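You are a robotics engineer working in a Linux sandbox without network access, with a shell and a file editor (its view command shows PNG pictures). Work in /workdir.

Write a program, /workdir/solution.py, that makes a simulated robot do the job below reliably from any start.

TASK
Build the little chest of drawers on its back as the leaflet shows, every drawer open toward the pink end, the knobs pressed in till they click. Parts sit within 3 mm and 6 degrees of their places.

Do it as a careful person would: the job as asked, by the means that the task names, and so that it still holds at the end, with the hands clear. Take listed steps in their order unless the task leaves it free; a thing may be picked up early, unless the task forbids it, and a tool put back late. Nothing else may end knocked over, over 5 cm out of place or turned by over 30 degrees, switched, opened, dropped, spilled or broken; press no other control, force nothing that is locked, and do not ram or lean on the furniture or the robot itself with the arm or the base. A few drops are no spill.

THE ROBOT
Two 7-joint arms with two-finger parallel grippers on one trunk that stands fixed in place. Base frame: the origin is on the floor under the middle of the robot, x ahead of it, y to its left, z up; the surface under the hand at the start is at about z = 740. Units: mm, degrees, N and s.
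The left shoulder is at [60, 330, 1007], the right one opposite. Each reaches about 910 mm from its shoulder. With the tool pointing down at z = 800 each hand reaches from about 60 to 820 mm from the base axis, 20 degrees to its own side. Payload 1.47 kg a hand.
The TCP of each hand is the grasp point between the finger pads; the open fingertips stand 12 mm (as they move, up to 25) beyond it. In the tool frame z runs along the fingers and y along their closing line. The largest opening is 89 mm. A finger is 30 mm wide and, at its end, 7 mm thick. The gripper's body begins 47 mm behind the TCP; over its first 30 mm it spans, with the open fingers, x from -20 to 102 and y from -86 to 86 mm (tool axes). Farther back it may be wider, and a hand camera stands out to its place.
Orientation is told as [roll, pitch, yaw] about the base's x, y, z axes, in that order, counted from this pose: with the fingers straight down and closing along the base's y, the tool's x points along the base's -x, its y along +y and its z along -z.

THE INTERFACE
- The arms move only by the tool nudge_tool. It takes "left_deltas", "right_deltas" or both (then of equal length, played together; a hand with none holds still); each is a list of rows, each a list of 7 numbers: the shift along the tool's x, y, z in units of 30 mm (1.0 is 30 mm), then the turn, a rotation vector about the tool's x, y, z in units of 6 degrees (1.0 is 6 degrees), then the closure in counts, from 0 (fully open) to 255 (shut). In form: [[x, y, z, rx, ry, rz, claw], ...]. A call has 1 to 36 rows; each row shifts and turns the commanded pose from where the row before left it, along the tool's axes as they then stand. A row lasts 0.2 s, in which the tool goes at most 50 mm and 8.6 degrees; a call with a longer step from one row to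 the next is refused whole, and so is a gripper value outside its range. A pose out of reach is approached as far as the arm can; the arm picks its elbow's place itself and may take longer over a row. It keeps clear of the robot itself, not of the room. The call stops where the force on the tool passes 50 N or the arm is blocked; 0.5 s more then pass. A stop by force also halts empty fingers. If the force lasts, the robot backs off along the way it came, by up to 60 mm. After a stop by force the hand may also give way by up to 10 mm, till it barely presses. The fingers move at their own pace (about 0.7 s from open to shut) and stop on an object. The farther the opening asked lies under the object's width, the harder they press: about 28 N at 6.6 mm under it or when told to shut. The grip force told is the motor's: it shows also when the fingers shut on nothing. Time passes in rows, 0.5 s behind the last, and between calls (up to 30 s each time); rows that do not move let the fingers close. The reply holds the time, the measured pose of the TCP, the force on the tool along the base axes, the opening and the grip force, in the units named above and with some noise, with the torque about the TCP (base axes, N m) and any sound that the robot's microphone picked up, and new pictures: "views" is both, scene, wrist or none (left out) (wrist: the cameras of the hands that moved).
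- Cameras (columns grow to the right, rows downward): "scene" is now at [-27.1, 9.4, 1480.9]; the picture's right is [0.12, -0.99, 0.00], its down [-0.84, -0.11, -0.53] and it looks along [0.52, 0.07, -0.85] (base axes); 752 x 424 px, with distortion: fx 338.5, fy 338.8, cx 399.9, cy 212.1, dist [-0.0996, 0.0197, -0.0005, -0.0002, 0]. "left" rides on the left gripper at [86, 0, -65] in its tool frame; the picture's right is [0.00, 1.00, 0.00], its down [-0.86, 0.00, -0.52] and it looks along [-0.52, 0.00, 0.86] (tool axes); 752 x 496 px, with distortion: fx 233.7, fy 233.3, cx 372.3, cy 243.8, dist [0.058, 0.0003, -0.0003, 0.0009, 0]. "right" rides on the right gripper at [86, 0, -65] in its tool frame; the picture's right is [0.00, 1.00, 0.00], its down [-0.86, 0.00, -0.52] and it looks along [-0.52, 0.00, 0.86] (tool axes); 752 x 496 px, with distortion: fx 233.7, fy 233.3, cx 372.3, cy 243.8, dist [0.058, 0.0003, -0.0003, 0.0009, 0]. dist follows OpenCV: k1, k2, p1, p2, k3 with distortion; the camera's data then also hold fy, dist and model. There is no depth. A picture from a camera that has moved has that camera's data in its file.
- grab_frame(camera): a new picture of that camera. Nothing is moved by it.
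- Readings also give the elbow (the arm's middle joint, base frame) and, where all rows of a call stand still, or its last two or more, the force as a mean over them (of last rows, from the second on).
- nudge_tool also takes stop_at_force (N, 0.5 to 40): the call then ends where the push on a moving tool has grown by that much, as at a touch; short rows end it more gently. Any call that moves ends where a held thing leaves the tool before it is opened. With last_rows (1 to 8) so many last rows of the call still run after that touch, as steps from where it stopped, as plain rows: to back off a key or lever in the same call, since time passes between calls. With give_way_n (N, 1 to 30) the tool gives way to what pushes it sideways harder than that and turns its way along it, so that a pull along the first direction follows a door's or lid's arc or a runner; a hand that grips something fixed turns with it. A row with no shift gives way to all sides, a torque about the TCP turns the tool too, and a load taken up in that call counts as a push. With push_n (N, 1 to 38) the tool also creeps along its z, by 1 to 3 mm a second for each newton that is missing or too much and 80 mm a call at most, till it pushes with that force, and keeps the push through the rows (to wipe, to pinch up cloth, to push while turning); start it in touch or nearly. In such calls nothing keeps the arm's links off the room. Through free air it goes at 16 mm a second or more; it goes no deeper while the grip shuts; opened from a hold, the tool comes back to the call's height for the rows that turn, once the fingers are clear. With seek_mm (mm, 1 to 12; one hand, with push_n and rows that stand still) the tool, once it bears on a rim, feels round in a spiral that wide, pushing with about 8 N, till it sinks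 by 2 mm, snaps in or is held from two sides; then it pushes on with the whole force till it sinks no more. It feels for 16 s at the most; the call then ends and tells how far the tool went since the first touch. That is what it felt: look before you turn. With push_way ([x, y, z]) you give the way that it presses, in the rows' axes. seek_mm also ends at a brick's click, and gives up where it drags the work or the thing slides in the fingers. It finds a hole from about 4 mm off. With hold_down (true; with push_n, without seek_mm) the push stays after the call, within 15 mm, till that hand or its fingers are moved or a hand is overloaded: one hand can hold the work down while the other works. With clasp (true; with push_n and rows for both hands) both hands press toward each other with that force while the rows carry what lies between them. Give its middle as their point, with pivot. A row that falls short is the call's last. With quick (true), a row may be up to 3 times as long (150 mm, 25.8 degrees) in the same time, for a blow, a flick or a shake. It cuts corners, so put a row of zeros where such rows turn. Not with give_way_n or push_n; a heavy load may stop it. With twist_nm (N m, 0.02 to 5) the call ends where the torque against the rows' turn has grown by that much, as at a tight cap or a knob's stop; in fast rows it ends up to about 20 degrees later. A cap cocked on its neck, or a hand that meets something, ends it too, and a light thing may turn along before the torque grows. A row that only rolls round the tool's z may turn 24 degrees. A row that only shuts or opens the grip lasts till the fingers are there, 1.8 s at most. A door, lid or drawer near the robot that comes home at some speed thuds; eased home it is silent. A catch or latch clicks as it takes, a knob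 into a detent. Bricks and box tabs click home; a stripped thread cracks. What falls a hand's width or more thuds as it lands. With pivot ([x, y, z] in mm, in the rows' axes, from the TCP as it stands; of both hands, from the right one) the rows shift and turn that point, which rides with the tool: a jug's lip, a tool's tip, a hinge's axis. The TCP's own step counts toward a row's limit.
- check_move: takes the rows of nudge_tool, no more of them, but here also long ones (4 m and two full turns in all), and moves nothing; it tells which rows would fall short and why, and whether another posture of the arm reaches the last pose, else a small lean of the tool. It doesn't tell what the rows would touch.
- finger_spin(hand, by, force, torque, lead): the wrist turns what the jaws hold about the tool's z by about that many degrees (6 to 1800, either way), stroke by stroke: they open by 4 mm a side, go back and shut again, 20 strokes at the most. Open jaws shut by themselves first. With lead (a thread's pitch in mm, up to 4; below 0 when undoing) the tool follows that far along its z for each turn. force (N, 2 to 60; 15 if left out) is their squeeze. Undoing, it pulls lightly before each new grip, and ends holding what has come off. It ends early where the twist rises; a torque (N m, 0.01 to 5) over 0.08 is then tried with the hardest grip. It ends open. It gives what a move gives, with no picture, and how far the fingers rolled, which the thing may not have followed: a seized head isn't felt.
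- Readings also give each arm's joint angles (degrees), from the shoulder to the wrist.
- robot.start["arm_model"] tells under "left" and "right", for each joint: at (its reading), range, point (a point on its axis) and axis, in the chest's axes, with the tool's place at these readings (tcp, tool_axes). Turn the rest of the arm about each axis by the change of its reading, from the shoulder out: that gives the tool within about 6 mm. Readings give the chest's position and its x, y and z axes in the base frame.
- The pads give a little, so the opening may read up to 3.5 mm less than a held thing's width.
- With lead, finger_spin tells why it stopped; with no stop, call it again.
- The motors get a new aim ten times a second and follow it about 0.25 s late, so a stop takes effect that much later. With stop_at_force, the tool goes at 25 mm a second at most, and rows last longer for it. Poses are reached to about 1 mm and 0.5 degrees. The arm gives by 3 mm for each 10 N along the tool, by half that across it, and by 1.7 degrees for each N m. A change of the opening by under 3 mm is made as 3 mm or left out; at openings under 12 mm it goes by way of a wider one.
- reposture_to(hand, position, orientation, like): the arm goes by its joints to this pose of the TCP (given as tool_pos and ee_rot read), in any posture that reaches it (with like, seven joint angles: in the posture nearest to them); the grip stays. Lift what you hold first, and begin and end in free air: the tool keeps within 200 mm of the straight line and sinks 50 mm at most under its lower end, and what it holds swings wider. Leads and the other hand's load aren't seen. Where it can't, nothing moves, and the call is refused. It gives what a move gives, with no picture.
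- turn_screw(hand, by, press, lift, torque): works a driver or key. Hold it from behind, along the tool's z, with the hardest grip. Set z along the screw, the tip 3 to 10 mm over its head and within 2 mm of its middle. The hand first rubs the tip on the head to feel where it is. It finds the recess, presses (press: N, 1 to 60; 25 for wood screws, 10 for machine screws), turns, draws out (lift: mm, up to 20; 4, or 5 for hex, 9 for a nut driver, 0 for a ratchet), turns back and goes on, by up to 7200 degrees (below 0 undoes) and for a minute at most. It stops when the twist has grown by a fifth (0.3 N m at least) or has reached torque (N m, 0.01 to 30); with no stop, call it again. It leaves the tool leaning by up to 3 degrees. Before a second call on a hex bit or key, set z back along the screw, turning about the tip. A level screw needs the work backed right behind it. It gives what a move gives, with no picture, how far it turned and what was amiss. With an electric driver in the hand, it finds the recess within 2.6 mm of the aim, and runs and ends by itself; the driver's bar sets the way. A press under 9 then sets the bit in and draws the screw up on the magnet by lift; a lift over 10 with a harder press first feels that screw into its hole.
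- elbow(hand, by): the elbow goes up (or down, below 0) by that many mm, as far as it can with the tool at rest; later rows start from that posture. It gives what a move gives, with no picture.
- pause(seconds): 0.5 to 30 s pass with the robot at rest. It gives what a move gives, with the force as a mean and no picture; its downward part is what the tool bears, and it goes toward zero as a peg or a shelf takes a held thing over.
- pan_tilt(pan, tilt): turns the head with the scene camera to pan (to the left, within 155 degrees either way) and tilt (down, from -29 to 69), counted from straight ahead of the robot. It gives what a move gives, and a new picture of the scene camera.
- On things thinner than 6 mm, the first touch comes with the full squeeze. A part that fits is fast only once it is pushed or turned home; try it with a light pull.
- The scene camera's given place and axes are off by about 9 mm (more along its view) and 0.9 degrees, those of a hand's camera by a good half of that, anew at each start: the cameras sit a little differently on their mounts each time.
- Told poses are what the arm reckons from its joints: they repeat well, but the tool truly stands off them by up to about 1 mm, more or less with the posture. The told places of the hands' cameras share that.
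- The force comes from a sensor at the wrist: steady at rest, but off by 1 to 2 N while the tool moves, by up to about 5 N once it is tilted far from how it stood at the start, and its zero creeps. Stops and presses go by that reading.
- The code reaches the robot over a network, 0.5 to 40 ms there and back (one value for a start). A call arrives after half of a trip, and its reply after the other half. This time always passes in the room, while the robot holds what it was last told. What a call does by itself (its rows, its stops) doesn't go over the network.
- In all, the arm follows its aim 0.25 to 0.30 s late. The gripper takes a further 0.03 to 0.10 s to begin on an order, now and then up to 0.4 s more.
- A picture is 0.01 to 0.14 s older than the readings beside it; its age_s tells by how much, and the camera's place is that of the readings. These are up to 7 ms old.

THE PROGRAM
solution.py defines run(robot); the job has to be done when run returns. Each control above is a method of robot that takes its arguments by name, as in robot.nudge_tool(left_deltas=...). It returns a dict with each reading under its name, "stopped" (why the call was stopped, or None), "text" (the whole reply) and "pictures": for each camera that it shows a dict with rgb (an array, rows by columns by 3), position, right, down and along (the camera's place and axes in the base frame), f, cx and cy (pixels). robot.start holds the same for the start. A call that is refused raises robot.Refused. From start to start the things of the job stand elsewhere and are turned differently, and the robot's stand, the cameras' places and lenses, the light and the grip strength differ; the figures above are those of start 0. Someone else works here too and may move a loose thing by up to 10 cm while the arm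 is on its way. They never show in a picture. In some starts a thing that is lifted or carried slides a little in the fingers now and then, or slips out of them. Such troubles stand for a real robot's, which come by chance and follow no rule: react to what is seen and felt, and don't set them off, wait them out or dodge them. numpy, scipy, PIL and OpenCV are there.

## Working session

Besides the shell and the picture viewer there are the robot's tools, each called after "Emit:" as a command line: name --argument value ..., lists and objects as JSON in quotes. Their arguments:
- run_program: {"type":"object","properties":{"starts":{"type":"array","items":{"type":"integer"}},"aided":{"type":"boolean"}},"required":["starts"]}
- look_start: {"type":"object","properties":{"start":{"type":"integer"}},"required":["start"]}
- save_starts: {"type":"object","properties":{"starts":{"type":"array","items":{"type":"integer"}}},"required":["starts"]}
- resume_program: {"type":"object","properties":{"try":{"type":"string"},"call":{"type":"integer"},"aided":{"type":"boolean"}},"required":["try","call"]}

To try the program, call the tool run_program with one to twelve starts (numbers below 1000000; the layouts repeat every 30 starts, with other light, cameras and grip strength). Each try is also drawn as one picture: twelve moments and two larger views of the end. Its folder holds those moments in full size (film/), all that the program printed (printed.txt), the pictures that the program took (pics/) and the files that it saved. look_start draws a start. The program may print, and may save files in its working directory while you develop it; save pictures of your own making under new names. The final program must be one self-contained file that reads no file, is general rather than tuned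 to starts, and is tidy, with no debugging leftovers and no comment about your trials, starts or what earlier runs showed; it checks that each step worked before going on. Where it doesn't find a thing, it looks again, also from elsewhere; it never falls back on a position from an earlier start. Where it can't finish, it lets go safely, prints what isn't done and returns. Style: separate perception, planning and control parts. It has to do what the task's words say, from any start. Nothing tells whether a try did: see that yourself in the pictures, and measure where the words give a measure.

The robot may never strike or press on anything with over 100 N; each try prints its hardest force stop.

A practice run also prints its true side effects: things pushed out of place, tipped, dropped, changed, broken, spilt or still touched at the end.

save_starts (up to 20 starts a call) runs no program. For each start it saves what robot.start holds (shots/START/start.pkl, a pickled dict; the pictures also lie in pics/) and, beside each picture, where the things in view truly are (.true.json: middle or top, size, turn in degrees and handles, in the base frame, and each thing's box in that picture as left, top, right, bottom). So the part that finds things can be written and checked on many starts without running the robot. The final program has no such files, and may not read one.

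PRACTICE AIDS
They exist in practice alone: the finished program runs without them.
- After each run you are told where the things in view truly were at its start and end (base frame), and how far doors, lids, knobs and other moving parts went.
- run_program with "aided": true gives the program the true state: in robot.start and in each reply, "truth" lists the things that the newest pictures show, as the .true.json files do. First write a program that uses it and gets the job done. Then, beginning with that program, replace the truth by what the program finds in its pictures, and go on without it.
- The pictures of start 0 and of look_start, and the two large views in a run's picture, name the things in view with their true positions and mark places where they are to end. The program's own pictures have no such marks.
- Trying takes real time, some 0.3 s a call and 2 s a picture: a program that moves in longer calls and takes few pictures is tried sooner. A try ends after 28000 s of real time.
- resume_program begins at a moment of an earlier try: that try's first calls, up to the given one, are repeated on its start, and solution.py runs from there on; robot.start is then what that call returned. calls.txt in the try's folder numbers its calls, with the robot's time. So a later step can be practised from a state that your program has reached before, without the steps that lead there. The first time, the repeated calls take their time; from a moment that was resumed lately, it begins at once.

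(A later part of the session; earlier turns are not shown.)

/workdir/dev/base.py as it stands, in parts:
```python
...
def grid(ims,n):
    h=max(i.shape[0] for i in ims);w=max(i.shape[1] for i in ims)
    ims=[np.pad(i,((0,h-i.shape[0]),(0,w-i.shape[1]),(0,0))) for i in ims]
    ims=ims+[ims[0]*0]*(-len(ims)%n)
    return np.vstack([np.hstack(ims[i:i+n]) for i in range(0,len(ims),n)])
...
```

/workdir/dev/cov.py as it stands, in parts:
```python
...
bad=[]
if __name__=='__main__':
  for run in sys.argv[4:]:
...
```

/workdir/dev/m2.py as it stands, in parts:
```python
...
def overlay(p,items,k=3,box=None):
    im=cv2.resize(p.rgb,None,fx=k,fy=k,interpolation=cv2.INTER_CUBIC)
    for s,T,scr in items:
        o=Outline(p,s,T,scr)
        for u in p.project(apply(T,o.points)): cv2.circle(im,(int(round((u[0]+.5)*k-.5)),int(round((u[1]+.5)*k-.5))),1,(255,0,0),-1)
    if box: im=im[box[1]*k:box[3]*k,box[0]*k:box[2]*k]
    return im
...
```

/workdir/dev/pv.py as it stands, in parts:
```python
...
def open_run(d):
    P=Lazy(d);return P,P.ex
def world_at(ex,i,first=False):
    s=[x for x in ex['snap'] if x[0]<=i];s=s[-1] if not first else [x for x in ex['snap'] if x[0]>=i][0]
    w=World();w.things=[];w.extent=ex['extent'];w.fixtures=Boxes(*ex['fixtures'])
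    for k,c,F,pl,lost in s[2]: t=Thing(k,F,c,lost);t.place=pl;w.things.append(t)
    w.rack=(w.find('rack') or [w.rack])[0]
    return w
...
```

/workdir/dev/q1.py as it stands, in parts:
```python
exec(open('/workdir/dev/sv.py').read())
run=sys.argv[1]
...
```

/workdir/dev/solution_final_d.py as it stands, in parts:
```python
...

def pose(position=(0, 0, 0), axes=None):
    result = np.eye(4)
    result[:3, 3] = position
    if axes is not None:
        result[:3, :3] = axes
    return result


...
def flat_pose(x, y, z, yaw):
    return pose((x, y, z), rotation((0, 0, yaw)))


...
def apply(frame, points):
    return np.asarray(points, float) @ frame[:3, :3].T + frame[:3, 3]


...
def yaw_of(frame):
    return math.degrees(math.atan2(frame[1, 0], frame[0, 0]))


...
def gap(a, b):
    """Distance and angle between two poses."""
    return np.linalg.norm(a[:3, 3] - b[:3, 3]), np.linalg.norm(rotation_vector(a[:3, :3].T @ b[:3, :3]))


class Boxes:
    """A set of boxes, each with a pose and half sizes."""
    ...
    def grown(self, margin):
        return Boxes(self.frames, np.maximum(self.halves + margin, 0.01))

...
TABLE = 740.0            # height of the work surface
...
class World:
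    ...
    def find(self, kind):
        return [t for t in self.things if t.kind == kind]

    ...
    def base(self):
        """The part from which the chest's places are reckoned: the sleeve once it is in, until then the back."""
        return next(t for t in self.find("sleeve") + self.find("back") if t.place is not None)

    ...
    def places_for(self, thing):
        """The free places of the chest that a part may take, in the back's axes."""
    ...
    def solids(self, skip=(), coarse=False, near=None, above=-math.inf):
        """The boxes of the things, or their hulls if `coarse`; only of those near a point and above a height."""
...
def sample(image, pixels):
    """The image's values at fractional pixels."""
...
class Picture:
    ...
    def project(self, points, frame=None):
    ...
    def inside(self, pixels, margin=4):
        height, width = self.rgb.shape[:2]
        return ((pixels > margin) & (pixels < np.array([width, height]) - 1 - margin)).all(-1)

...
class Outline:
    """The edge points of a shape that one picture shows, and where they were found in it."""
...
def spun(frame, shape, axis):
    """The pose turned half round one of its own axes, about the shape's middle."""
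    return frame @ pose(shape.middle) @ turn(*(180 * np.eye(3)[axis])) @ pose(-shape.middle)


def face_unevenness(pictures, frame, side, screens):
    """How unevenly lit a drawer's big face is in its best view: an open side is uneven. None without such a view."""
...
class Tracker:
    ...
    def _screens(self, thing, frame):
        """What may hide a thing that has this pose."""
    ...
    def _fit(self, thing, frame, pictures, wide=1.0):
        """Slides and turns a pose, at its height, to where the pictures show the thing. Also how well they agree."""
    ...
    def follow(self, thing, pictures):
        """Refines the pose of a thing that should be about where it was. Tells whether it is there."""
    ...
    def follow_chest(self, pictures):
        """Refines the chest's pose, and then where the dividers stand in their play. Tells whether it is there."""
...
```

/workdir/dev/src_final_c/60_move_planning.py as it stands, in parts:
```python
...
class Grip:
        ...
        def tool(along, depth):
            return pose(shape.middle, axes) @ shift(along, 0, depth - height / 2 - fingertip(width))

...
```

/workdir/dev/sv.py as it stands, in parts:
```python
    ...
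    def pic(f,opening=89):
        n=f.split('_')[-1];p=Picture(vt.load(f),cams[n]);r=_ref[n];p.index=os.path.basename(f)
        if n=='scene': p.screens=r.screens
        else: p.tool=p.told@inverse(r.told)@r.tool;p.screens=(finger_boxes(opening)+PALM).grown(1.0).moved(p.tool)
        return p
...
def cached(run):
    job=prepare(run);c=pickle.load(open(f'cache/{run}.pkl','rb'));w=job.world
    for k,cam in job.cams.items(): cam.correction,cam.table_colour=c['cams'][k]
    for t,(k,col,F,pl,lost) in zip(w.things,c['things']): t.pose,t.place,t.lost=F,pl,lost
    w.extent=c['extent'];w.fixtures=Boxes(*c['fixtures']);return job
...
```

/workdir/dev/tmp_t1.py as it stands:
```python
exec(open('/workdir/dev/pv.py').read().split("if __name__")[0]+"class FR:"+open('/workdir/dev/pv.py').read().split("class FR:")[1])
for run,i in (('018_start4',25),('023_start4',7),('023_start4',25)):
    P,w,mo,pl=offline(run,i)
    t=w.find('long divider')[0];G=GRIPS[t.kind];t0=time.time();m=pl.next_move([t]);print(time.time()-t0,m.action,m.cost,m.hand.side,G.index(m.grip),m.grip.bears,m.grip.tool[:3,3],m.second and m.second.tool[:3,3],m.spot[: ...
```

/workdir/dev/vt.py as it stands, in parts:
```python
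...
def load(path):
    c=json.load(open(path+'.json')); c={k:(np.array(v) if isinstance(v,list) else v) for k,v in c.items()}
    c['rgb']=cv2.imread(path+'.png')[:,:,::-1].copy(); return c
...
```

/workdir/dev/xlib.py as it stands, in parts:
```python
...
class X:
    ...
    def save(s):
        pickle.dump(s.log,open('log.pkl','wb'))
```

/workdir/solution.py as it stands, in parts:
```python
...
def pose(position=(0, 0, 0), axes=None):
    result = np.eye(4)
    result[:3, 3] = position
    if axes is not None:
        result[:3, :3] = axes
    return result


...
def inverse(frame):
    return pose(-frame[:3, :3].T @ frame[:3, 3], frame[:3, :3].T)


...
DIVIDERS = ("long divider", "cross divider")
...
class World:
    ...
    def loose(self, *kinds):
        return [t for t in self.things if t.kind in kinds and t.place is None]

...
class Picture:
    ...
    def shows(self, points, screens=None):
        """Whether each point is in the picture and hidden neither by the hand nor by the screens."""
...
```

View /workdir/v/a.png

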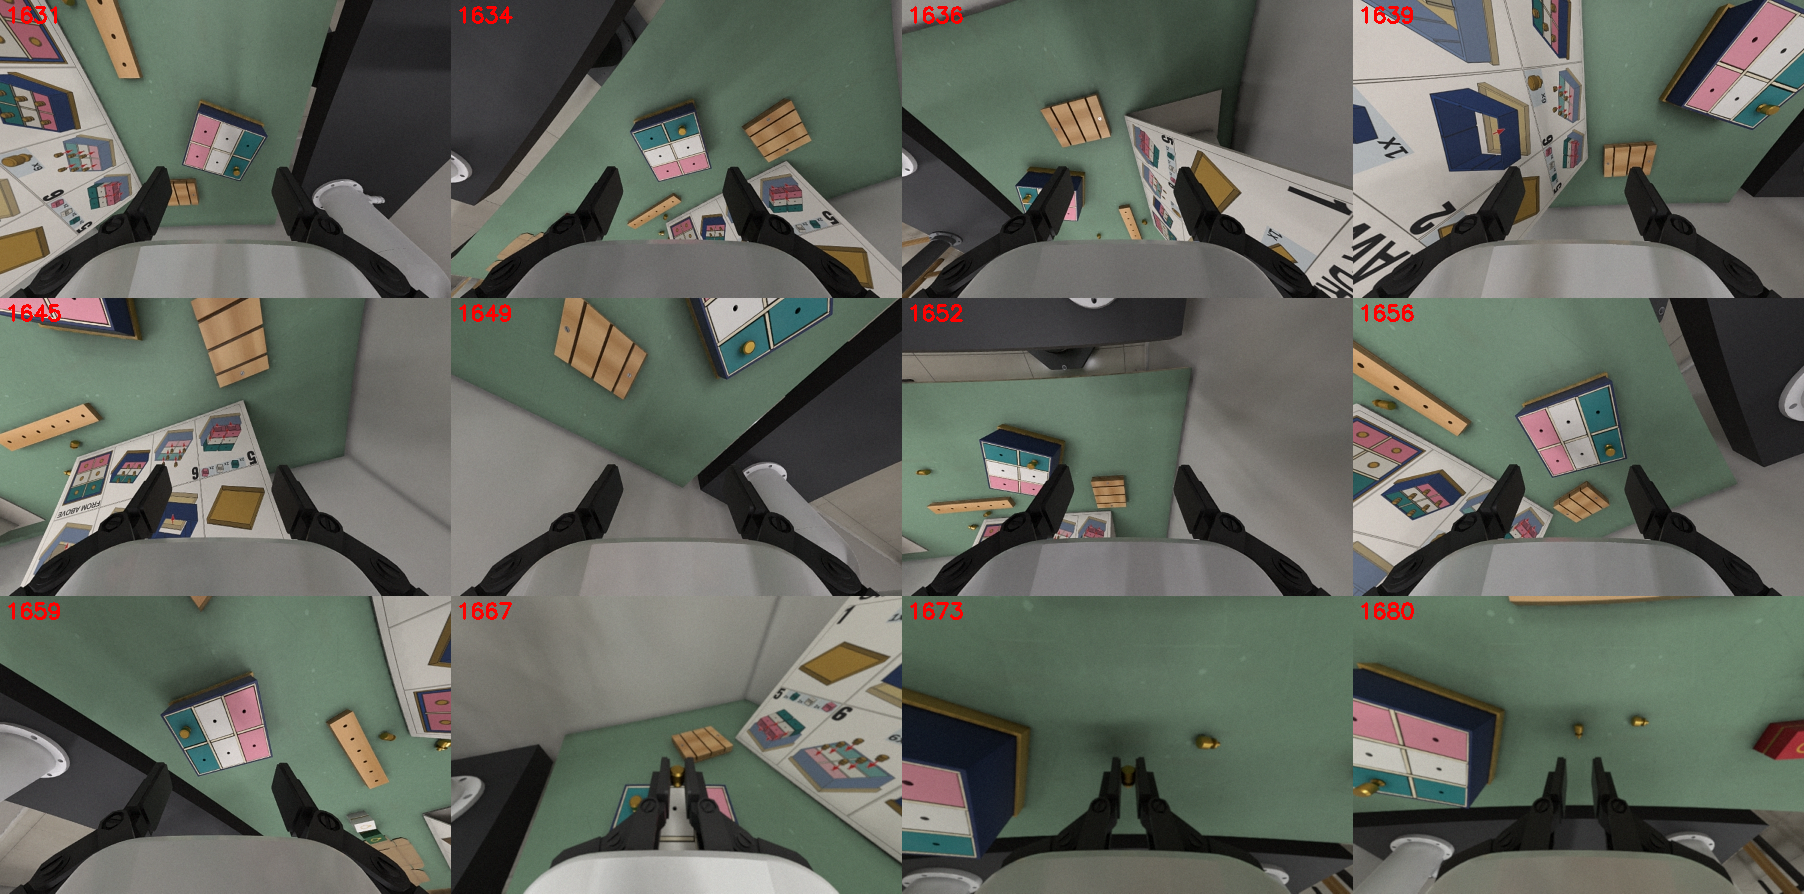

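```bash
cd /workdir && sed -n 1,135p src/20_models.py && cat src/25_world.py | sed -n 1,100p
```

```text
# ======================================================================================
# Models: the parts of the kit, the gripper and the arm
# ======================================================================================

TABLE = 740.0            # height of the work surface
DEPTH = 60.0             # height of the sleeve, the dividers and the drawers
FLOOR = 3.0              # thickness of the back's floor
RACK_FLOOR = 6.0         # the dividers stand this far over the table in their rack
RACK_PITCH = 36.5        # and this far apart
COLUMN, ROW = 29.5, 43.0  # the cells' middles lie at +-COLUMN, and at 0 and +-ROW
SLOTS = {"long divider": ((-ROW / 2, ROW / 2), (DEPTH / 2, DEPTH)), "cross divider": ((0,), (0, DEPTH / 2))}
ROWS = {"pink": -ROW, "white": 0.0, "teal": ROW}    # drawers open toward -y, the pink end

# A knob as (height, radius) pairs, from the head's top to the peg's tip; the head's middle is at 0.
KNOB_PROFILE = np.array([(4.5, 6.0), (3.5, 7.0), (-4.5, 7.0), (-6.3, 3.2), (-9.5, 3.2), (-9.5, 5.3), (-11.5, 5.3),
                         (-11.5, 2.1), (-16.7, 2.1), (-17.5, 1.4)])
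KNOB_RADIUS, KNOB_TOP, KNOB_COLLAR, KNOB_TIP = 7.0, 4.5, 11.5, 17.5

KIT = [("back", None, 1), ("sleeve", None, 1), ("drawer", "pink", 2), ("drawer", "teal", 2), ("drawer", "white", 2),
       ("long divider", None, 1), ("cross divider", None, 2), ("knob", None, 6), ("rack", None, 1), ("strip", None, 1)]
# The kinds of part in the leaflet's order, and how high over its seat each is when it first meets the chest
ENTRY = {"sleeve": 13.0, "long divider": DEPTH, "cross divider": DEPTH, "drawer": DEPTH, "knob": KNOB_TIP - KNOB_COLLAR}


def loop(a, b, z):
    corners = [(a, b, z), (-a, b, z), (-a, -b, z), (a, -b, z)]
    return list(zip(corners, corners[1:] + corners[:1]))


def posts(a, b, z0, z1):
    return [((i * a, j * b, z0), (i * a, j * b, z1)) for i in (1, -1) for j in (1, -1)]


def wire_box(a, b, z0, z1):
    return loop(a, b, z0) + loop(a, b, z1) + posts(a, b, z0, z1)


def walls(a, b, inner_a, inner_b, z0, z1):
    return Boxes.spanning((inner_a, a, -b, b, z0, z1), (-a, -inner_a, -b, b, z0, z1),
                          (-a, a, inner_b, b, z0, z1), (-a, a, -b, -inner_b, z0, z1))


class Shape:
    """A part's solid as boxes, its straight edges as points with directions, and convex pieces for its silhouette.

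    `skin` holds points on its surface, and `core` points within its pieces."""

    def __init__(self, boxes, lines, spacing=3.0, coarseness=12.0, pieces=None):
        self.boxes = boxes
        self.skin = boxes.surface(coarseness)
        self.hull = Boxes.spanning(np.c_[self.skin.min(0), self.skin.max(0)].ravel())
        self.middle, self.half = self.hull.frames[0, :3, 3], self.hull.halves[0]
        self.pieces = self.hull.corners() if pieces is None else pieces
        shares = 0.5 + 0.45 * np.cos(np.outer(np.arange(1, 41), (0.8192, 0.671, 0.5497)) % 1 * math.pi)
        self.core = np.array([low + share * (high - low) for share, low, high in zip(
            shares, itertools.cycle(self.pieces.min(1)), itertools.cycle(self.pieces.max(1)))])
        self.points, self.tangents = np.zeros((0, 3)), np.zeros((0, 3))
        for start, end in np.array(lines, float).reshape(-1, 2, 3):
            length, way = np.linalg.norm(end - start), unit(end - start)
            count = max(1, int((length - 3) / spacing))
            steps = 1.5 + (np.arange(count) + 0.5) / count * (length - 3)
            self.points = np.vstack([self.points, start + steps[:, None] * way])
            self.tangents = np.vstack([self.tangents, np.tile(way, (count, 1))])


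def back_shape():
    boxes = walls(65.9, 71.5, 63.1, 68.7, 0, 16) + Boxes.spanning((-65.9, 65.9, -71.5, 71.5, 0, FLOOR))
    return Shape(boxes, wire_box(65.9, 71.5, 0, 16) + loop(63.1, 68.7, 16) + loop(63.1, 68.7, FLOOR))


def sleeve_shape():
    """A blue wall, lined with panels; the gaps between the panels are the grooves."""
    boxes, lines = walls(62.45, 68, 59.45, 65, 0, DEPTH), wire_box(62.45, 68, 0, DEPTH)
    for side in (1, -1):
        panels = [(side * 59.45, side * 57.6, a, b) for a, b in ((-65, -23.6), (-19.4, 19.4), (23.6, 65))]
        panels += [(a, b, side * 65, side * 63.15) for a, b in ((-57.6, -2.1), (2.1, 57.6))]
        for x0, x1, y0, y1 in panels:
            boxes += Boxes.spanning((x0, x1, y0, y1, 0, DEPTH))
            lengthwise = abs(y1 - y0) > abs(x1 - x0)
            outer, inner = (((x0, y0), (x0, y1)), ((x1, y0), (x1, y1))) if lengthwise else \
                (((x0, y0), (x1, y0)), ((x0, y1), (x1, y1)))
            lines += [[(*p, z) for p in ends] for ends, z in ((outer, DEPTH), (inner, DEPTH), (inner, 0))]
            lines += [((*p, 0), (*p, DEPTH)) for p in inner if min(abs(p[0]), abs(p[1])) < 30]
    return Shape(boxes, lines, pieces=walls(62.45, 68, 57.6, 63.15, 0, DEPTH).corners())


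def divider_shape(length, slots, slot_span):
    """A board along x with slots at the given places, each over the given heights."""
    half, (z0, z1) = length / 2, slot_span
    cuts = [-half] + [s + d for s in slots for d in (-2.1, 2.1)] + [half]
    open_z, shut_z = (DEPTH, 0) if z1 == DEPTH else (0, DEPTH)
    boxes = Boxes.spanning((-half, half, -1.5, 1.5, shut_z, z0 + z1 - open_z))
    lines = posts(half, 1.5, 0, DEPTH) + [((-half, y, shut_z), (half, y, shut_z)) for y in (-1.5, 1.5)]
    lines += [((x, -1.5, z), (x, 1.5, z)) for x in (-half, half) for z in (0, DEPTH)] * 4
    for a, b in zip(cuts[::2], cuts[1::2]):
        boxes += Boxes.spanning((a, b, -1.5, 1.5, z0, z1))
        lines += [((a, y, open_z), (b, y, open_z)) for y in (-1.5, 1.5)]
    lines += [((x, y, z0 + 3), (x, y, z1 - 3)) for x in cuts[1:-1] for y in (-1.5, 1.5)]
    return Shape(boxes, lines)


def drawer_shape():
    """A box that stands on its rear end, with its knob hole on top and its open side toward -y."""
    a, b, wall, front, bevel = 27.0, 19.0, 2.4, 4.0, 0.2
    boxes = Boxes.spanning((-a, a, -b, b, DEPTH - front, DEPTH), (-a, a, -b, b, 0, wall),
                           (-a, a, b - wall, b, 0, DEPTH),
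                           (-a, wall - a, -b, b, 0, DEPTH), (a - wall, a, -b, b, 0, DEPTH))
    mouth = [(a - wall, -b, wall), (a - wall, -b, DEPTH - front), (wall - a, -b, DEPTH - front), (wall - a, -b, wall)]
    lines = wire_box(a - bevel, b - bevel, bevel, DEPTH - bevel) + list(zip(mouth, mouth[1:] + mouth[:1]))
    return Shape(boxes.grown(-bevel), lines, 2.0)


def knob_shape():
    angles = np.radians(np.arange(0, 360, 18))
    rings = [np.c_[r * np.cos(angles), r * np.sin(angles), np.full(len(angles), z)] for z, r in KNOB_PROFILE]
    boxes = Boxes.spanning((-7, 7, -7, 7, -4.5, 4.5), (-5, 5, -5, 5, -11.5, -4.5), (-2, 2, -2, 2, -17.5, -11.5))
    return Shape(boxes, [], coarseness=7.0, pieces=np.array([np.vstack(pair) for pair in zip(rings, rings[1:])]))


SHAPES = {
    "back": back_shape(),
    "sleeve": sleeve_shape(),
    "long divider": divider_shape(129, *SLOTS["long divider"]),
    "cross divider": divider_shape(118, *SLOTS["cross divider"]),
    "drawer": drawer_shape(),
    "knob": knob_shape(),
    "rack": Shape(Boxes.spanning((-45, 45, -56.5, 56.5, 0, 20)), []),
    "strip": Shape(Boxes.spanning((-110, 110, -18, 18, 0, 12)), wire_box(110, 18, 0, 12)),
}

DIVIDERS = ("long divider", "cross divider")

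WIDEST = 89.0



class Thing:
    """A part of the kit. `place` is its pose in the back's axes once it is built in; `lost` if its pose is stale.

    `troubles` counts the steps with it that failed, `missed` lists the grips that failed as it lies or is held,
    and `shoves` the tool's poses from which it was to be slid along."""

    def __init__(self, kind, frame, colour=None, lost=False):
        self.kind, self.pose, self.colour, self.place = kind, frame, colour, None
        self.shape, self.lost, self.troubles, self.missed, self.shoves = SHAPES[kind], lost, 0, [], []

    def __str__(self):
        return f"{self.colour} {self.kind}" if self.kind == "drawer" else self.kind

    @property
    def middle(self):
        return apply(self.pose, self.shape.middle)

    @property
    def skin(self):
        return apply(self.pose, self.shape.skin)


class World:
    """What is known of the room: the parts, the wall and leaflets, and the low clutter on the table."""

    def __init__(self):
        self.things = [Thing(kind, np.eye(4), colour, lost=True) for kind, colour, count in KIT for _ in range(count)]
        self.find("back")[0].place = np.eye(4)
        self.rack = self.find("rack")[0]
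        self.extent, self.fixtures, self.clutter = None, Boxes(), None

    def on_table(self, points, margin=0.0):
        x0, x1, y0, y1 = np.array(self.extent) + margin * np.array([1, -1, 1, -1])
        return (points[..., 0] > x0) & (points[..., 0] < x1) & (points[..., 1] > y0) & (points[..., 1] < y1)

    def find(self, kind):
        return [t for t in self.things if t.kind == kind]

    def loose(self, *kinds):
        return [t for t in self.things if t.kind in kinds and t.place is None]

    @property
    def chest(self):
        """The back and all that is built into it."""
        return [t for t in self.things if t.place is not None]

    @property
    def base(self):
        """The part from which the chest's places are reckoned: the sleeve once it is in, until then the back."""
        return next(t for t in self.find("sleeve") + self.find("back") if t.place is not None)

    def seat(self, place):
        """The pose of a place of the chest."""
        return self.base.pose @ inverse(self.base.place) @ place

    def places_for(self, thing):
        """The free places of the chest that a part may take, in the back's axes."""
        if thing.kind == "drawer":
            places = [shift(x, ROWS[thing.colour], FLOOR) for x in (-COLUMN, COLUMN)]
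        elif thing.kind == "knob":
            places = [shift(x, y, FLOOR + DEPTH + KNOB_COLLAR) @ turn(z=yaw)
                      for x in (-COLUMN, COLUMN) for y in ROWS.values() for yaw in range(0, 360, 15)]
        elif thing.kind == "cross divider":
            places = [flat_pose(0, y, FLOOR, yaw) for y in (-ROW / 2, ROW / 2) for yaw in (0, 180)]
        else:
            places = [flat_pose(0, 0, FLOOR, yaw) for yaw in ((0, 180) if thing.kind == "sleeve" else (90, -90))]
        taken = [t.place for t in self.chest if t.kind == thing.kind]
        return [place for place in places if all(np.linalg.norm((place - other)[:2, 3]) > 10 for other in taken)]

    def place_reached(self, thing, frame):
        """The free place that a part with this pose is so far in that it can be pressed home; None if there is none."""
        proud = {"sleeve": 3.0, "cross divider": 0.4 * DEPTH}.get(thing.kind, 0.55 * ENTRY[thing.kind])
        for place in self.places_for(thing):
            offset = inverse(self.seat(place)) @ frame
            aside, askew = np.linalg.norm(offset[:2, 3]), np.linalg.norm(rotation_vector(offset))
            if aside < 3 and askew < 8 and offset[2, 3] < proud:
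                return place
        return None

    def solids(self, skip=(), coarse=False, near=None, above=-math.inf):
        """The boxes of the things, or their hulls if `coarse`; only of those near a point and above a height."""
        boxes = Boxes()
        for thing in self.things:
            if thing not in skip and not thing.lost and (near is None or np.linalg.norm(thing.middle - near) < 260):
                hull = thing.shape.hull.moved(thing.pose)
                if thing.middle[2] + np.abs(thing.pose[2, :3]) @ thing.shape.half > above:
                    boxes += hull if coarse else thing.shape.boxes.moved(thing.pose)
        return boxes

    def beside(self, thing, reach):
        """The hulls of the things and the fixtures within reach of a thing, but for what is built into the sleeve."""
        inner = [t for t in self.chest if t.kind not in ("back", "sleeve")]
        boxes = self.solids([thing, *inner], coarse=True) + self.fixtures
        near = [Boxes([frame], [half]).distance(thing.skin).min() < reach
                for frame, half in zip(boxes.frames, boxes.halves)]
        return Boxes(boxes.frames[near], boxes.halves[near])

    def distance(self, points, solids, clutter=True):
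```

```bash
cd /workdir && cat > dev/q2.py <<'E'
exec(open('/workdir/dev/sv.py').read())
def face_img(p,F,side,k=3):
    g=np.stack(np.meshgrid(np.arange(-34,34.1,1.0)*-side,[19.0*side],np.arange(66,-6,-1.0),indexing='ij'),-1)[:,0].transpose(1,0,2)
    im=sample(p.rgb,p.project(apply(F,g)))
    return cv2.resize((255*(im/255.)**0.6).astype(np.uint8),None,fx=k,fy=k,interpolation=cv2.INTER_CUBIC)
ims=[]
def show(job,t,F,pics):
    w=job.world;sc=w.solids([t],coarse=True).grown(2)
    for p in pics:
        for side in (-1,1):
            m=apply(F,(0,19.*side,30));size=side*F[:3,1]@(p.eye-m)*p.focal[0]/((p.eye-m)**2).sum()
            if size>0.05 and p.inside(p.project(m)):
                u=face_unevenness([p],F,side,sc);im=face_img(p,F,side)
                cv2.putText(im,f'{p.index[:5]} {"open" if side<0 else "shut"} s{size:.2f}',(2,12),0,0.45,(255,0,0),1);cv2.putText(im,f'u {u if u is None else round(u,3)}',(2,208),0,0.5,(255,0,0),1);ims.append(im)
if __name__=='__main__':
    job=cached('080_start199');t=job.world.find('drawer')[3]
    for o in job.world.find('drawer'): o.lost=o is not t
    show(job,t,t.pose,[job.pic(i) for i in (808,811,814,819,822)]+[job.pic(i,70) for i in (827,829)])
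    job=cached('080_start201');t=job.world.find('drawer')[2];F=spun(t.pose,t.shape,2)
    show(job,t,F,[job.load(f) for f in job.survey_files])
    near=[f for f in job.fs[16:] if 'scene' not in f and np.linalg.norm(np.array(json.load(open(f+'.json'))['position'])-t.middle)<200]
    print([os.path.basename(f) for f in near])
    show(job,t,F,[job.load(f,70) for f in near[:12]])
    vt.save('v/a.png',grid(ims,8))
E
python3 dev/q2.py
```

```text
['203_left', '205_left', '234_left', '236_left', '258_left', '260_left', '310_left', '312_left', '378_right', '397_right', '401_right', '403_right', '426_left', '428_left', '457_right', '459_right', '480_right', '482_right', '550_right', '561_right', '563_right']
```

View /workdir/v/a.png

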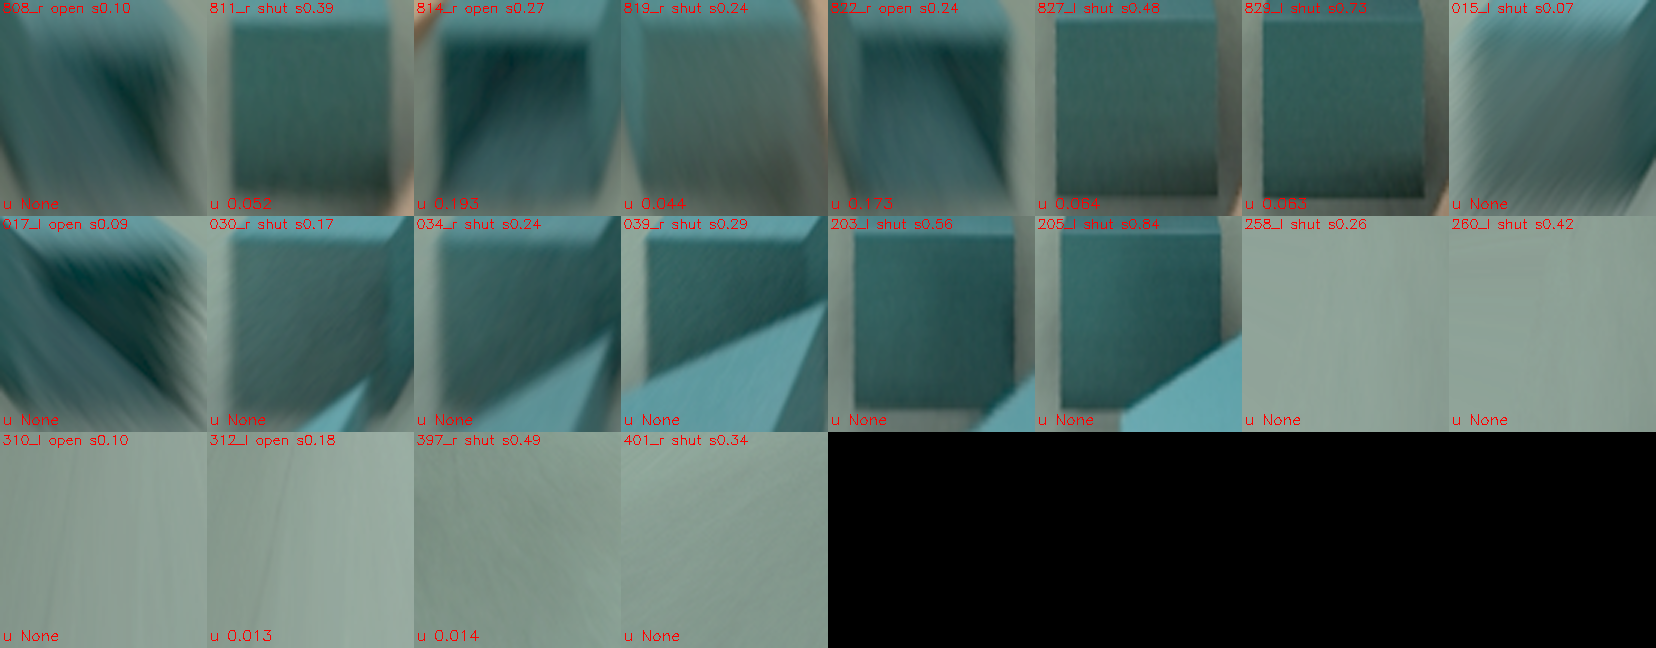

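```bash
cd /workdir && cat > dev/q3.py <<'E'
exec(open('/workdir/dev/pv.py').read().split("if __name__")[0])
runs=sorted(d[:-8] for d in glob.glob('runs/*/log.pkl') if os.path.exists(d[:-8]+'/state.pkl') and 'The chest is built' in open(d[:-8]+'/printed.txt').read())
runs=[r for r in runs if 'RESUME=' not in open(r+'/solution.py').read()]
print(len(runs));runs=runs[::-1][:46][int(sys.argv[1])::2]
G=np.stack(np.meshgrid(np.arange(-22,23,2.0),[19.0],np.arange(8,53,2.0)),-1).reshape(-1,3)
out=[];t0=time.time()
for r in runs:
    try: P,ex=open_run(r)
    except Exception as e: print(r,e);continue
    S=ex['snap'];first=S[0][0]
    jobs=[(i,world_at(ex,first),'survey') for i in range(4,first+1)]
    for i,tag in {s[0]:s[1] for s in S if s[0]>first}.items():
        w=world_at(ex,i)
        if w.loose('drawer') and not w.loose(*DIVIDERS): jobs.append((i,w,tag))
    for i,w,tag in jobs:
        if P.files[i] is None or not os.path.exists(P.files[i]+'.png'): continue
        p=P[i]
        if p.tool is None: continue
        for t in w.loose('drawer'):
            if t.lost: continue
            d=np.linalg.norm(t.middle-p.tool[:3,3]);mine=np.linalg.norm(apply(inverse(p.tool),t.middle)[:2])<25
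            if tag!='survey' and not mine: continue
            for side in (-1,1):
                g=G*(1,side,1);m=apply(t.pose,g.mean(0));size=side*t.pose[:3,1]@(p.eye-m)*p.focal[0]/((p.eye-m)**2).sum()
                if size>0.1:
                    pts=apply(t.pose,g);seen=p.shows(pts,w.solids([t],coarse=True).grown(2))
                    if seen.mean()>0.3: out.append(dict(run=r[5:],i=i,tag=tag,held=d<30,colour=t.colour,open=side<0,size=size,seen=seen,rgb=sample(p.smooth,p.project(pts)).astype(np.float16)))
    if time.time()-t0>130: break
pickle.dump(out,open(f'cache/faces{sys.argv[1]}.pkl','wb'));print(len(out),r)
E
(python3 dev/q3.py 0 >/tmp/f0.txt 2>&1 &); (python3 dev/q3.py 1 >/tmp/f1.txt 2>&1 &) ; sed -n 1,122p src/60_move_planning.py; sed -n 228,272p src/60_move_planning.py; sed -n 473,516p src/60_move_planning.py
```

```text
# ======================================================================================
# Planning: grips, the places in the chest, and which hand takes what where
# ======================================================================================

HOVER = 60.0     # a hand arrives this far before a grip


class Grip:
    """The tool's pose in a part's axes, the width between the pads, and the opening to go in with.

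    `short` is how far over its seat the part has to be let go; None if the grip only serves to move it about.
    If it `bears`, the fingertips press on what the part lies on, or they would ride over its thin edges."""

    def __init__(self, tool, width, opening, cost=0.0, short=None, bears=False):
        self.tool, self.width, self.opening = tool, width, opening
        self.cost, self.short, self.bears = cost, short, bears


def pinch(point, yaw, width, depth, lean=0.0):
    """The tool's pose when the fingertips reach that deep past a point."""
    return tool_down(*point, yaw) @ turn(y=lean) @ shift(z=depth - fingertip(width))


def centred(held, meant):
    """A part's pose in the tool's axes once the pads have shut on it: they square it and push it to their middle."""
    slip = held @ inverse(meant)
    squared = turn(y=rotation_vector(slip)[1]) @ meant
    return shift(*(apply(slip, (0, 0, 15)) - apply(squared @ inverse(meant), (0, 0, 15))) * (1, 0, 1)) @ squared


def actual_grip(hand, meant):
    """The grip with which the hand truly has its load; it only serves to move the part about."""
    return Grip(inverse(hand.grip), meant.width, meant.opening, bears=meant.bears)


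def sleeve_grips():
    for quarter, along, yaw in itertools.product((0, 90, 180, 270), (0, -28, 28), (0, 180)):
        point = along, 60.0 if quarter % 180 else 65.6, DEPTH
        yield Grip(turn(z=quarter) @ pinch(point, yaw, 4.9, 24), 4.9, 26, abs(along) / 20, 0)


def divider_grips(places):
    """From above by its faces, at the given places or else near an end."""
    for along, yaw in itertools.product((*places, -39, 39), (0, 180)):
        yield Grip(pinch((along, 0, DEPTH), yaw, 3, 17), 3, 22, 0 if along in places else 0.9, 0)


def drawer_grips():
    """From above by its sides; or by its bottom and the rim of its open side, where the sides are not free."""
    for yaw, aside, opening in itertools.product((90, -90), (0, -9, 9), (70, 62)):
        yield Grip(pinch((0, aside, DEPTH), yaw, 54, 15), 54, opening, abs(aside) / 9 + (70 - opening) / 8, 17)
    for yaw, aside in itertools.product((0, 180), (-16, 16)):
        yield Grip(pinch((aside, 0, DEPTH), yaw, 38, 15), 38, 48, 5, 17)


def box_grips(shape):
    """Grips from every side across a part's hull: near an end, which leaves the other hand room, or in the middle."""
    for axes in QUARTER_TURNS:
        length, width, height = 2 * np.abs(axes.T) @ shape.half

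        def tool(along, depth):
            return pose(shape.middle, axes) @ shift(along, 0, depth - height / 2 - fingertip(width))

        if width < 65:
            for side in (1, -1) if height > 15 else (1, 0, -1):
                yield Grip(tool(side * min(length / 2 - 13, 40), min(15, height + 7)), width, max(width + 12, 22), 1)
            for along in (0, -18, 18, -36, 36) if height < 15 else ():
                yield Grip(tool(along, height), width, width + 6, 3 + (along / 12) ** 2, bears=True)


def low_pinch(rest, yaw, width, point, lean, inset):
    """The tool's pose in a resting part's axes: the pads' corners are just over the table, `inset` past a point."""
    reach = (rest[2, 3] - TABLE - 1 - inset * math.sin(math.radians(abs(lean)))) / math.cos(math.radians(lean))
    corner = shift(np.sign(lean) * (15 - inset), 0, reach - fingertip(width))
    return pose(axes=rest[:3, :3].T) @ tool_down(*point, 0, yaw) @ turn(y=lean) @ corner


def knob_grips():
    """For a knob that lies with its x axis up, or stands on its head. The first two let a level hand build it in."""
    (lying, _), (standing, _) = RESTS["knob"]
    for opening, cost in ((28, 0), (21, 1.5)):
        yield Grip(low_pinch(lying, 0, 14, (0, 0), -7, 23.5), 14, opening, cost, 0)
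    by_the_head = [(0, (0, 0), 14, 22, 1), (30, (0, 0), 15.5, 26, 4), (-30, (0, 0), 15.5, 26, 4)]
    by_both_ends = [(90, (6.5, 0), 22, 30, 3.5), (65, (6.5, 2.8), 23, 31, 6), (115, (6.5, -2.8), 23, 31, 6)]
    for (yaw, point, width, opening, cost), about in itertools.product(by_the_head + by_both_ends, (0, 180)):
        for lean, inset in ((2, 15), (12, 4), (-12, 4), (28, 5), (-26, 5), (42, 4.5)):
            yield Grip(low_pinch(lying, yaw + about, width, point, lean, inset), width, opening, cost + abs(lean) / 20)
    for yaw in range(0, 360, 45):
        yield Grip(low_pinch(standing, yaw, 14, (0, 0), 42, 4.5), 14, 24, 4)
    for yaw, lean in ((0, -8), (180, 8)):
        yield Grip(low_pinch(lying, yaw, 11, (10.5, 0), lean, 4.5), 11, 18, 5)


GRIPS = {"sleeve": list(sleeve_grips()), "long divider": list(divider_grips((0,))),
         "cross divider": list(divider_grips((-21, 21))), "drawer": list(drawer_grips()), "knob": list(knob_grips())}
FITTING = {kind: [grip for grip in grips if grip.short is not None] for kind, grips in GRIPS.items()}
for _kind in ("sleeve", "drawer", *DIVIDERS):
    GRIPS[_kind] += box_grips(SHAPES[_kind])


@functools.lru_cache(maxsize=None)
def go_together(first, second):
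    """Whether one hand can come for a part with the second grip, and the other then leave it from the first."""
    if first.tool[:3, 2] @ second.tool[:3, 2] > 0.5:
        return False
    giver, taker = hand_shape(round(first.opening)), hand_shape(round(second.opening))
    between = [inverse(backed(first.tool, a)) @ backed(second.tool, b) for a, b in ((0, 0), (0, 30), (30, 0))]
    return all(giver.boxes.distance(apply(frame, taker.skin)).min() > 9 for frame in between)


def rests_for_relay(thing):
    """How a part can be left on the table, over its origin. A knob that stands on its head is left to topple."""
    if thing.kind == "knob" and thing.pose[2, 2] < -0.8:
        return [shift(z=TABLE + 12) @ turn(x, y) @ turn(x=180) for x, y in ((65, 0), (-65, 0), (0, 65), (0, -65))]
    return [RESTS[thing.kind][0][0]]


def as_held(thing, grip):
    """A part's pose about its middle when the hand that has it points straight down."""
    return pose(axes=HAND_DOWN @ grip.tool[:3, :3].T) @ pose(-thing.shape.middle)

            return cost
        turned = [pose(middle) @ turn(z=yaw) @ pose(-middle) @ frame for yaw in (90, 180, 270)]
        return np.mean([cost] + [min(self._least_take(thing, other), 40) for other in turned])

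    def _build_cost(self, thing, hand, grip, place):
        tool = raised(self.world.seat(place) @ grip.tool, grip.short)
        skip = [thing] + (self.world.chest if thing.kind != "knob" else [])
        room = self.motion.room_for_hand([tool], grip.width + 8, skip)
        if room < 2:
            return math.inf
        tightness = (max(4 - room, 0) / 1.5) ** 2
        return self._stance_cost(hand, raised(tool, ENTRY[thing.kind] + 40), tool, grip.width) + tightness

    def _knob_outlook(self, thing, places):
        """For each free hole: the least cost of the holes that are left once it has its knob."""
        holes = sorted({tuple(place[:2, 3]) for place in places})
        grip, ways = FITTING["knob"][0], {hole: [] for hole in holes}
        knobs = {hole: thing.shape.skin + self.world.seat(shift(*hole, places[0][2, 3]))[:3, 3] for hole in holes}
        for place in places:
            cost = min(self._build_cost(thing, hand, grip, place) for hand in self.motion.hands)
            fingers = hand_shape(grip.width + 8).boxes.moved(self.world.seat(place) @ grip.tool)
            barred_by = {hole for hole in holes if fingers.distance(knobs[hole]).min() < 4}
            ways[tuple(place[:2, 3])].append((min(cost, 50), barred_by))

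        @functools.lru_cache(maxsize=None)
        def rest(filled):
            return min((min([cost for cost, barred_by in ways[hole] if not barred_by & filled] + [50])
                        + rest(filled | {hole}) for hole in holes if hole not in filled), default=0)

        return {hole: rest(frozenset([hole])) for hole in holes}

    def _builder(self, thing):
        """A function that gives the cost and the best place for building the part in with a hand and a grip."""
        places = self.world.places_for(thing)
        outlook = self._knob_outlook(thing, places) if thing.kind == "knob" else {}
        least = min(outlook.values(), default=0)

        @functools.lru_cache(maxsize=None)
        def best(hand, grip):
            options = [(self._build_cost(thing, hand, grip, place) + outlook.get(tuple(place[:2, 3]), 0) - least, place)
                       for place in (places if grip.short is not None else ())]
            return min(options, key=lambda option: option[0], default=(math.inf, None))

        return best

    def _cheapest(moves):
        return min((move for move in moves if move and move.cost < math.inf), key=lambda move: move.cost, default=None)

    def next_move(self, things):
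        """The best move for one of these parts: straight into the chest if one can go there. None if there is none."""
        self._stances = {key: cost for key, cost in self._stances.items() if cost < math.inf}
        builders, moves = {}, []
        for thing in things:
            builder = builders[str(thing)] = builders.get(str(thing)) or self._builder(thing)
            for (hand, grip), cost in self._takes(thing, thing.pose, FITTING[thing.kind], daring=True).items():
                more, place = builder(hand, grip)
                moves.append(Move("build in", cost + more, thing, hand, grip, place=place))
        for thing in things:
            best = self._cheapest(moves)
            if best is None or best.cost > (9 if best.place is not None else 20):
                slack = 2 if thing.kind == "knob" else math.inf
                takes = self._takes(thing, thing.pose, GRIPS[thing.kind], daring=True, slack=slack)
                ways = [way(thing, builders[str(thing)], takes) for way in (self._relay, self._handover)]
                if not any(ways) or min(takes.values()) > (16 if thing.kind == "knob" else 10):
                    ways.append(self._drag(thing) or self._make_room(thing))
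                moves += ways
        return self._cheapest(moves)

    def onward(self, thing, hand, grip):
        """The best move for a part that is in the hand; None if there is none. A grip that has failed is given up."""
        builder = self._builder(thing)
        cost, place = builder(hand, grip)
        moves = [Move("build in", cost + 50 * thing.missed.count(grip), thing, hand, grip, place=place)]
        if cost == math.inf or grip in thing.missed:
            moves += [self._relay(thing, builder, {(hand, grip): 0}),
                      self._handover(thing, builder, {(hand, actual_grip(hand, grip)): 0})]
        return self._cheapest(moves)

    def putting_away(self, thing, hand, grip):
        """A move that leaves a held part on clear table, about as it is held; another after each miss. Or None."""
        moves = []
        for point, yaw in itertools.product(self._spots(thing), range(0, 360, 45)):
            spot = flat_pose(*point, yaw) @ as_held(thing, grip)
            lowest = min(apply(spot, thing.shape.skin)[:, 2].min(),
                         apply(spot @ grip.tool, hand_shape(round(grip.opening)).skin)[:, 2].min())
            spot = raised(spot, TABLE - lowest)
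            moves += [Move("set down", cost, thing, hand, grip, spot=spot)
                      for cost in self._takes(thing, spot, [grip], [hand]).values()]
        return sorted(moves, key=lambda move: move.cost)[len(thing.missed) % len(moves)] if moves else None
```

```bash
cd /workdir && cat > dev/q4.py <<'E'
exec(open('/workdir/dev/sv.py').read())
job=cached('080_start205');w=job.world;tr=job.scout.tracker
B=flat_pose(385.3,125.3,TABLE,67.3)
w.find('back')[0].pose=B
for kind in ('sleeve','long divider','cross divider','drawer'):
    for t in w.find(kind):
        pl=w.places_for(t)[0];t.pose=B@pl;t.place=pl;t.lost=False
def state(): return [t.pose.copy() for t in w.things]
def restore(s):
    for t,F in zip(w.things,s): t.pose=F
if __name__=='__main__':
    L=[job.pic(i) for i in (1656,1659)]
    print('left',tr._fit(w.base,w.base.pose,L)[1],tr.follow_chest(L),w.base.middle,yaw_of(w.base.pose))
    s=state();p=job.pic(1667,13);F,m=tr._fit(w.base,w.base.pose,[p]);o=Outline(p,w.base.shape,F,tr._screens(w.base,F))
    print('right',m,gap(F,w.base.pose),len(o.points))
    ims=[overlay(p,[(w.base.shape,f,tr._screens(w.base,f))],4,(260,260,500,420),0.7) for f in (w.base.pose,F)]
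    vt.save('v/a.png',grid(ims,2))
    j2=cached('080_start199');t=j2.world.find('drawer')[3]
    for o in j2.world.find('drawer'): o.lost=o is not t
    for i in (827,829):
        p=j2.pic(i,70);print(j2.scout.tracker.follow(t,[p]),yaw_of(t.pose),[face_unevenness([p],t.pose,s,Boxes()) for s in (-1,1)])
E
python3 dev/q4.py; ls runs/080_start205/pics/*.png | xargs -n1 basename | sort -n | awk -F_ '$1>430 && $1<720' | sed 's/.png//; s/_left/l/; s/_right/r/; s/_scene/S/' | tr '\n' ' '
```

```text
left 0.9025641025641026 True [385.3  125.41 773.  ] 67.10872525134624
right 0.6 (np.float64(0.43232677868457353), np.float64(0.44103909985728385)) 170
True -121.82864658690389 [None, 0.06580197329356641]
True 58.13197552126824 [0.06827272444225466, None]
431r 433r 436r 438r 440r 444r 446r 456r 458r 462r 466r 470r 475r 479r 483r 487r 491r 504r 506r 516r 527l 531l 534l 538S 541l 544l 547l 549l 552l 558l 561l 565l 569l 572l 577r 579r 581r 584r 589r 591r 601r 610l 613l 616l 621S 624l 627l 630l 632l 635l 641l 645l 648l 657r 666l 669l 672l 676S 679l 682l 685l 687l 690l 695l 698l 701l 705l 709l 717r 
```

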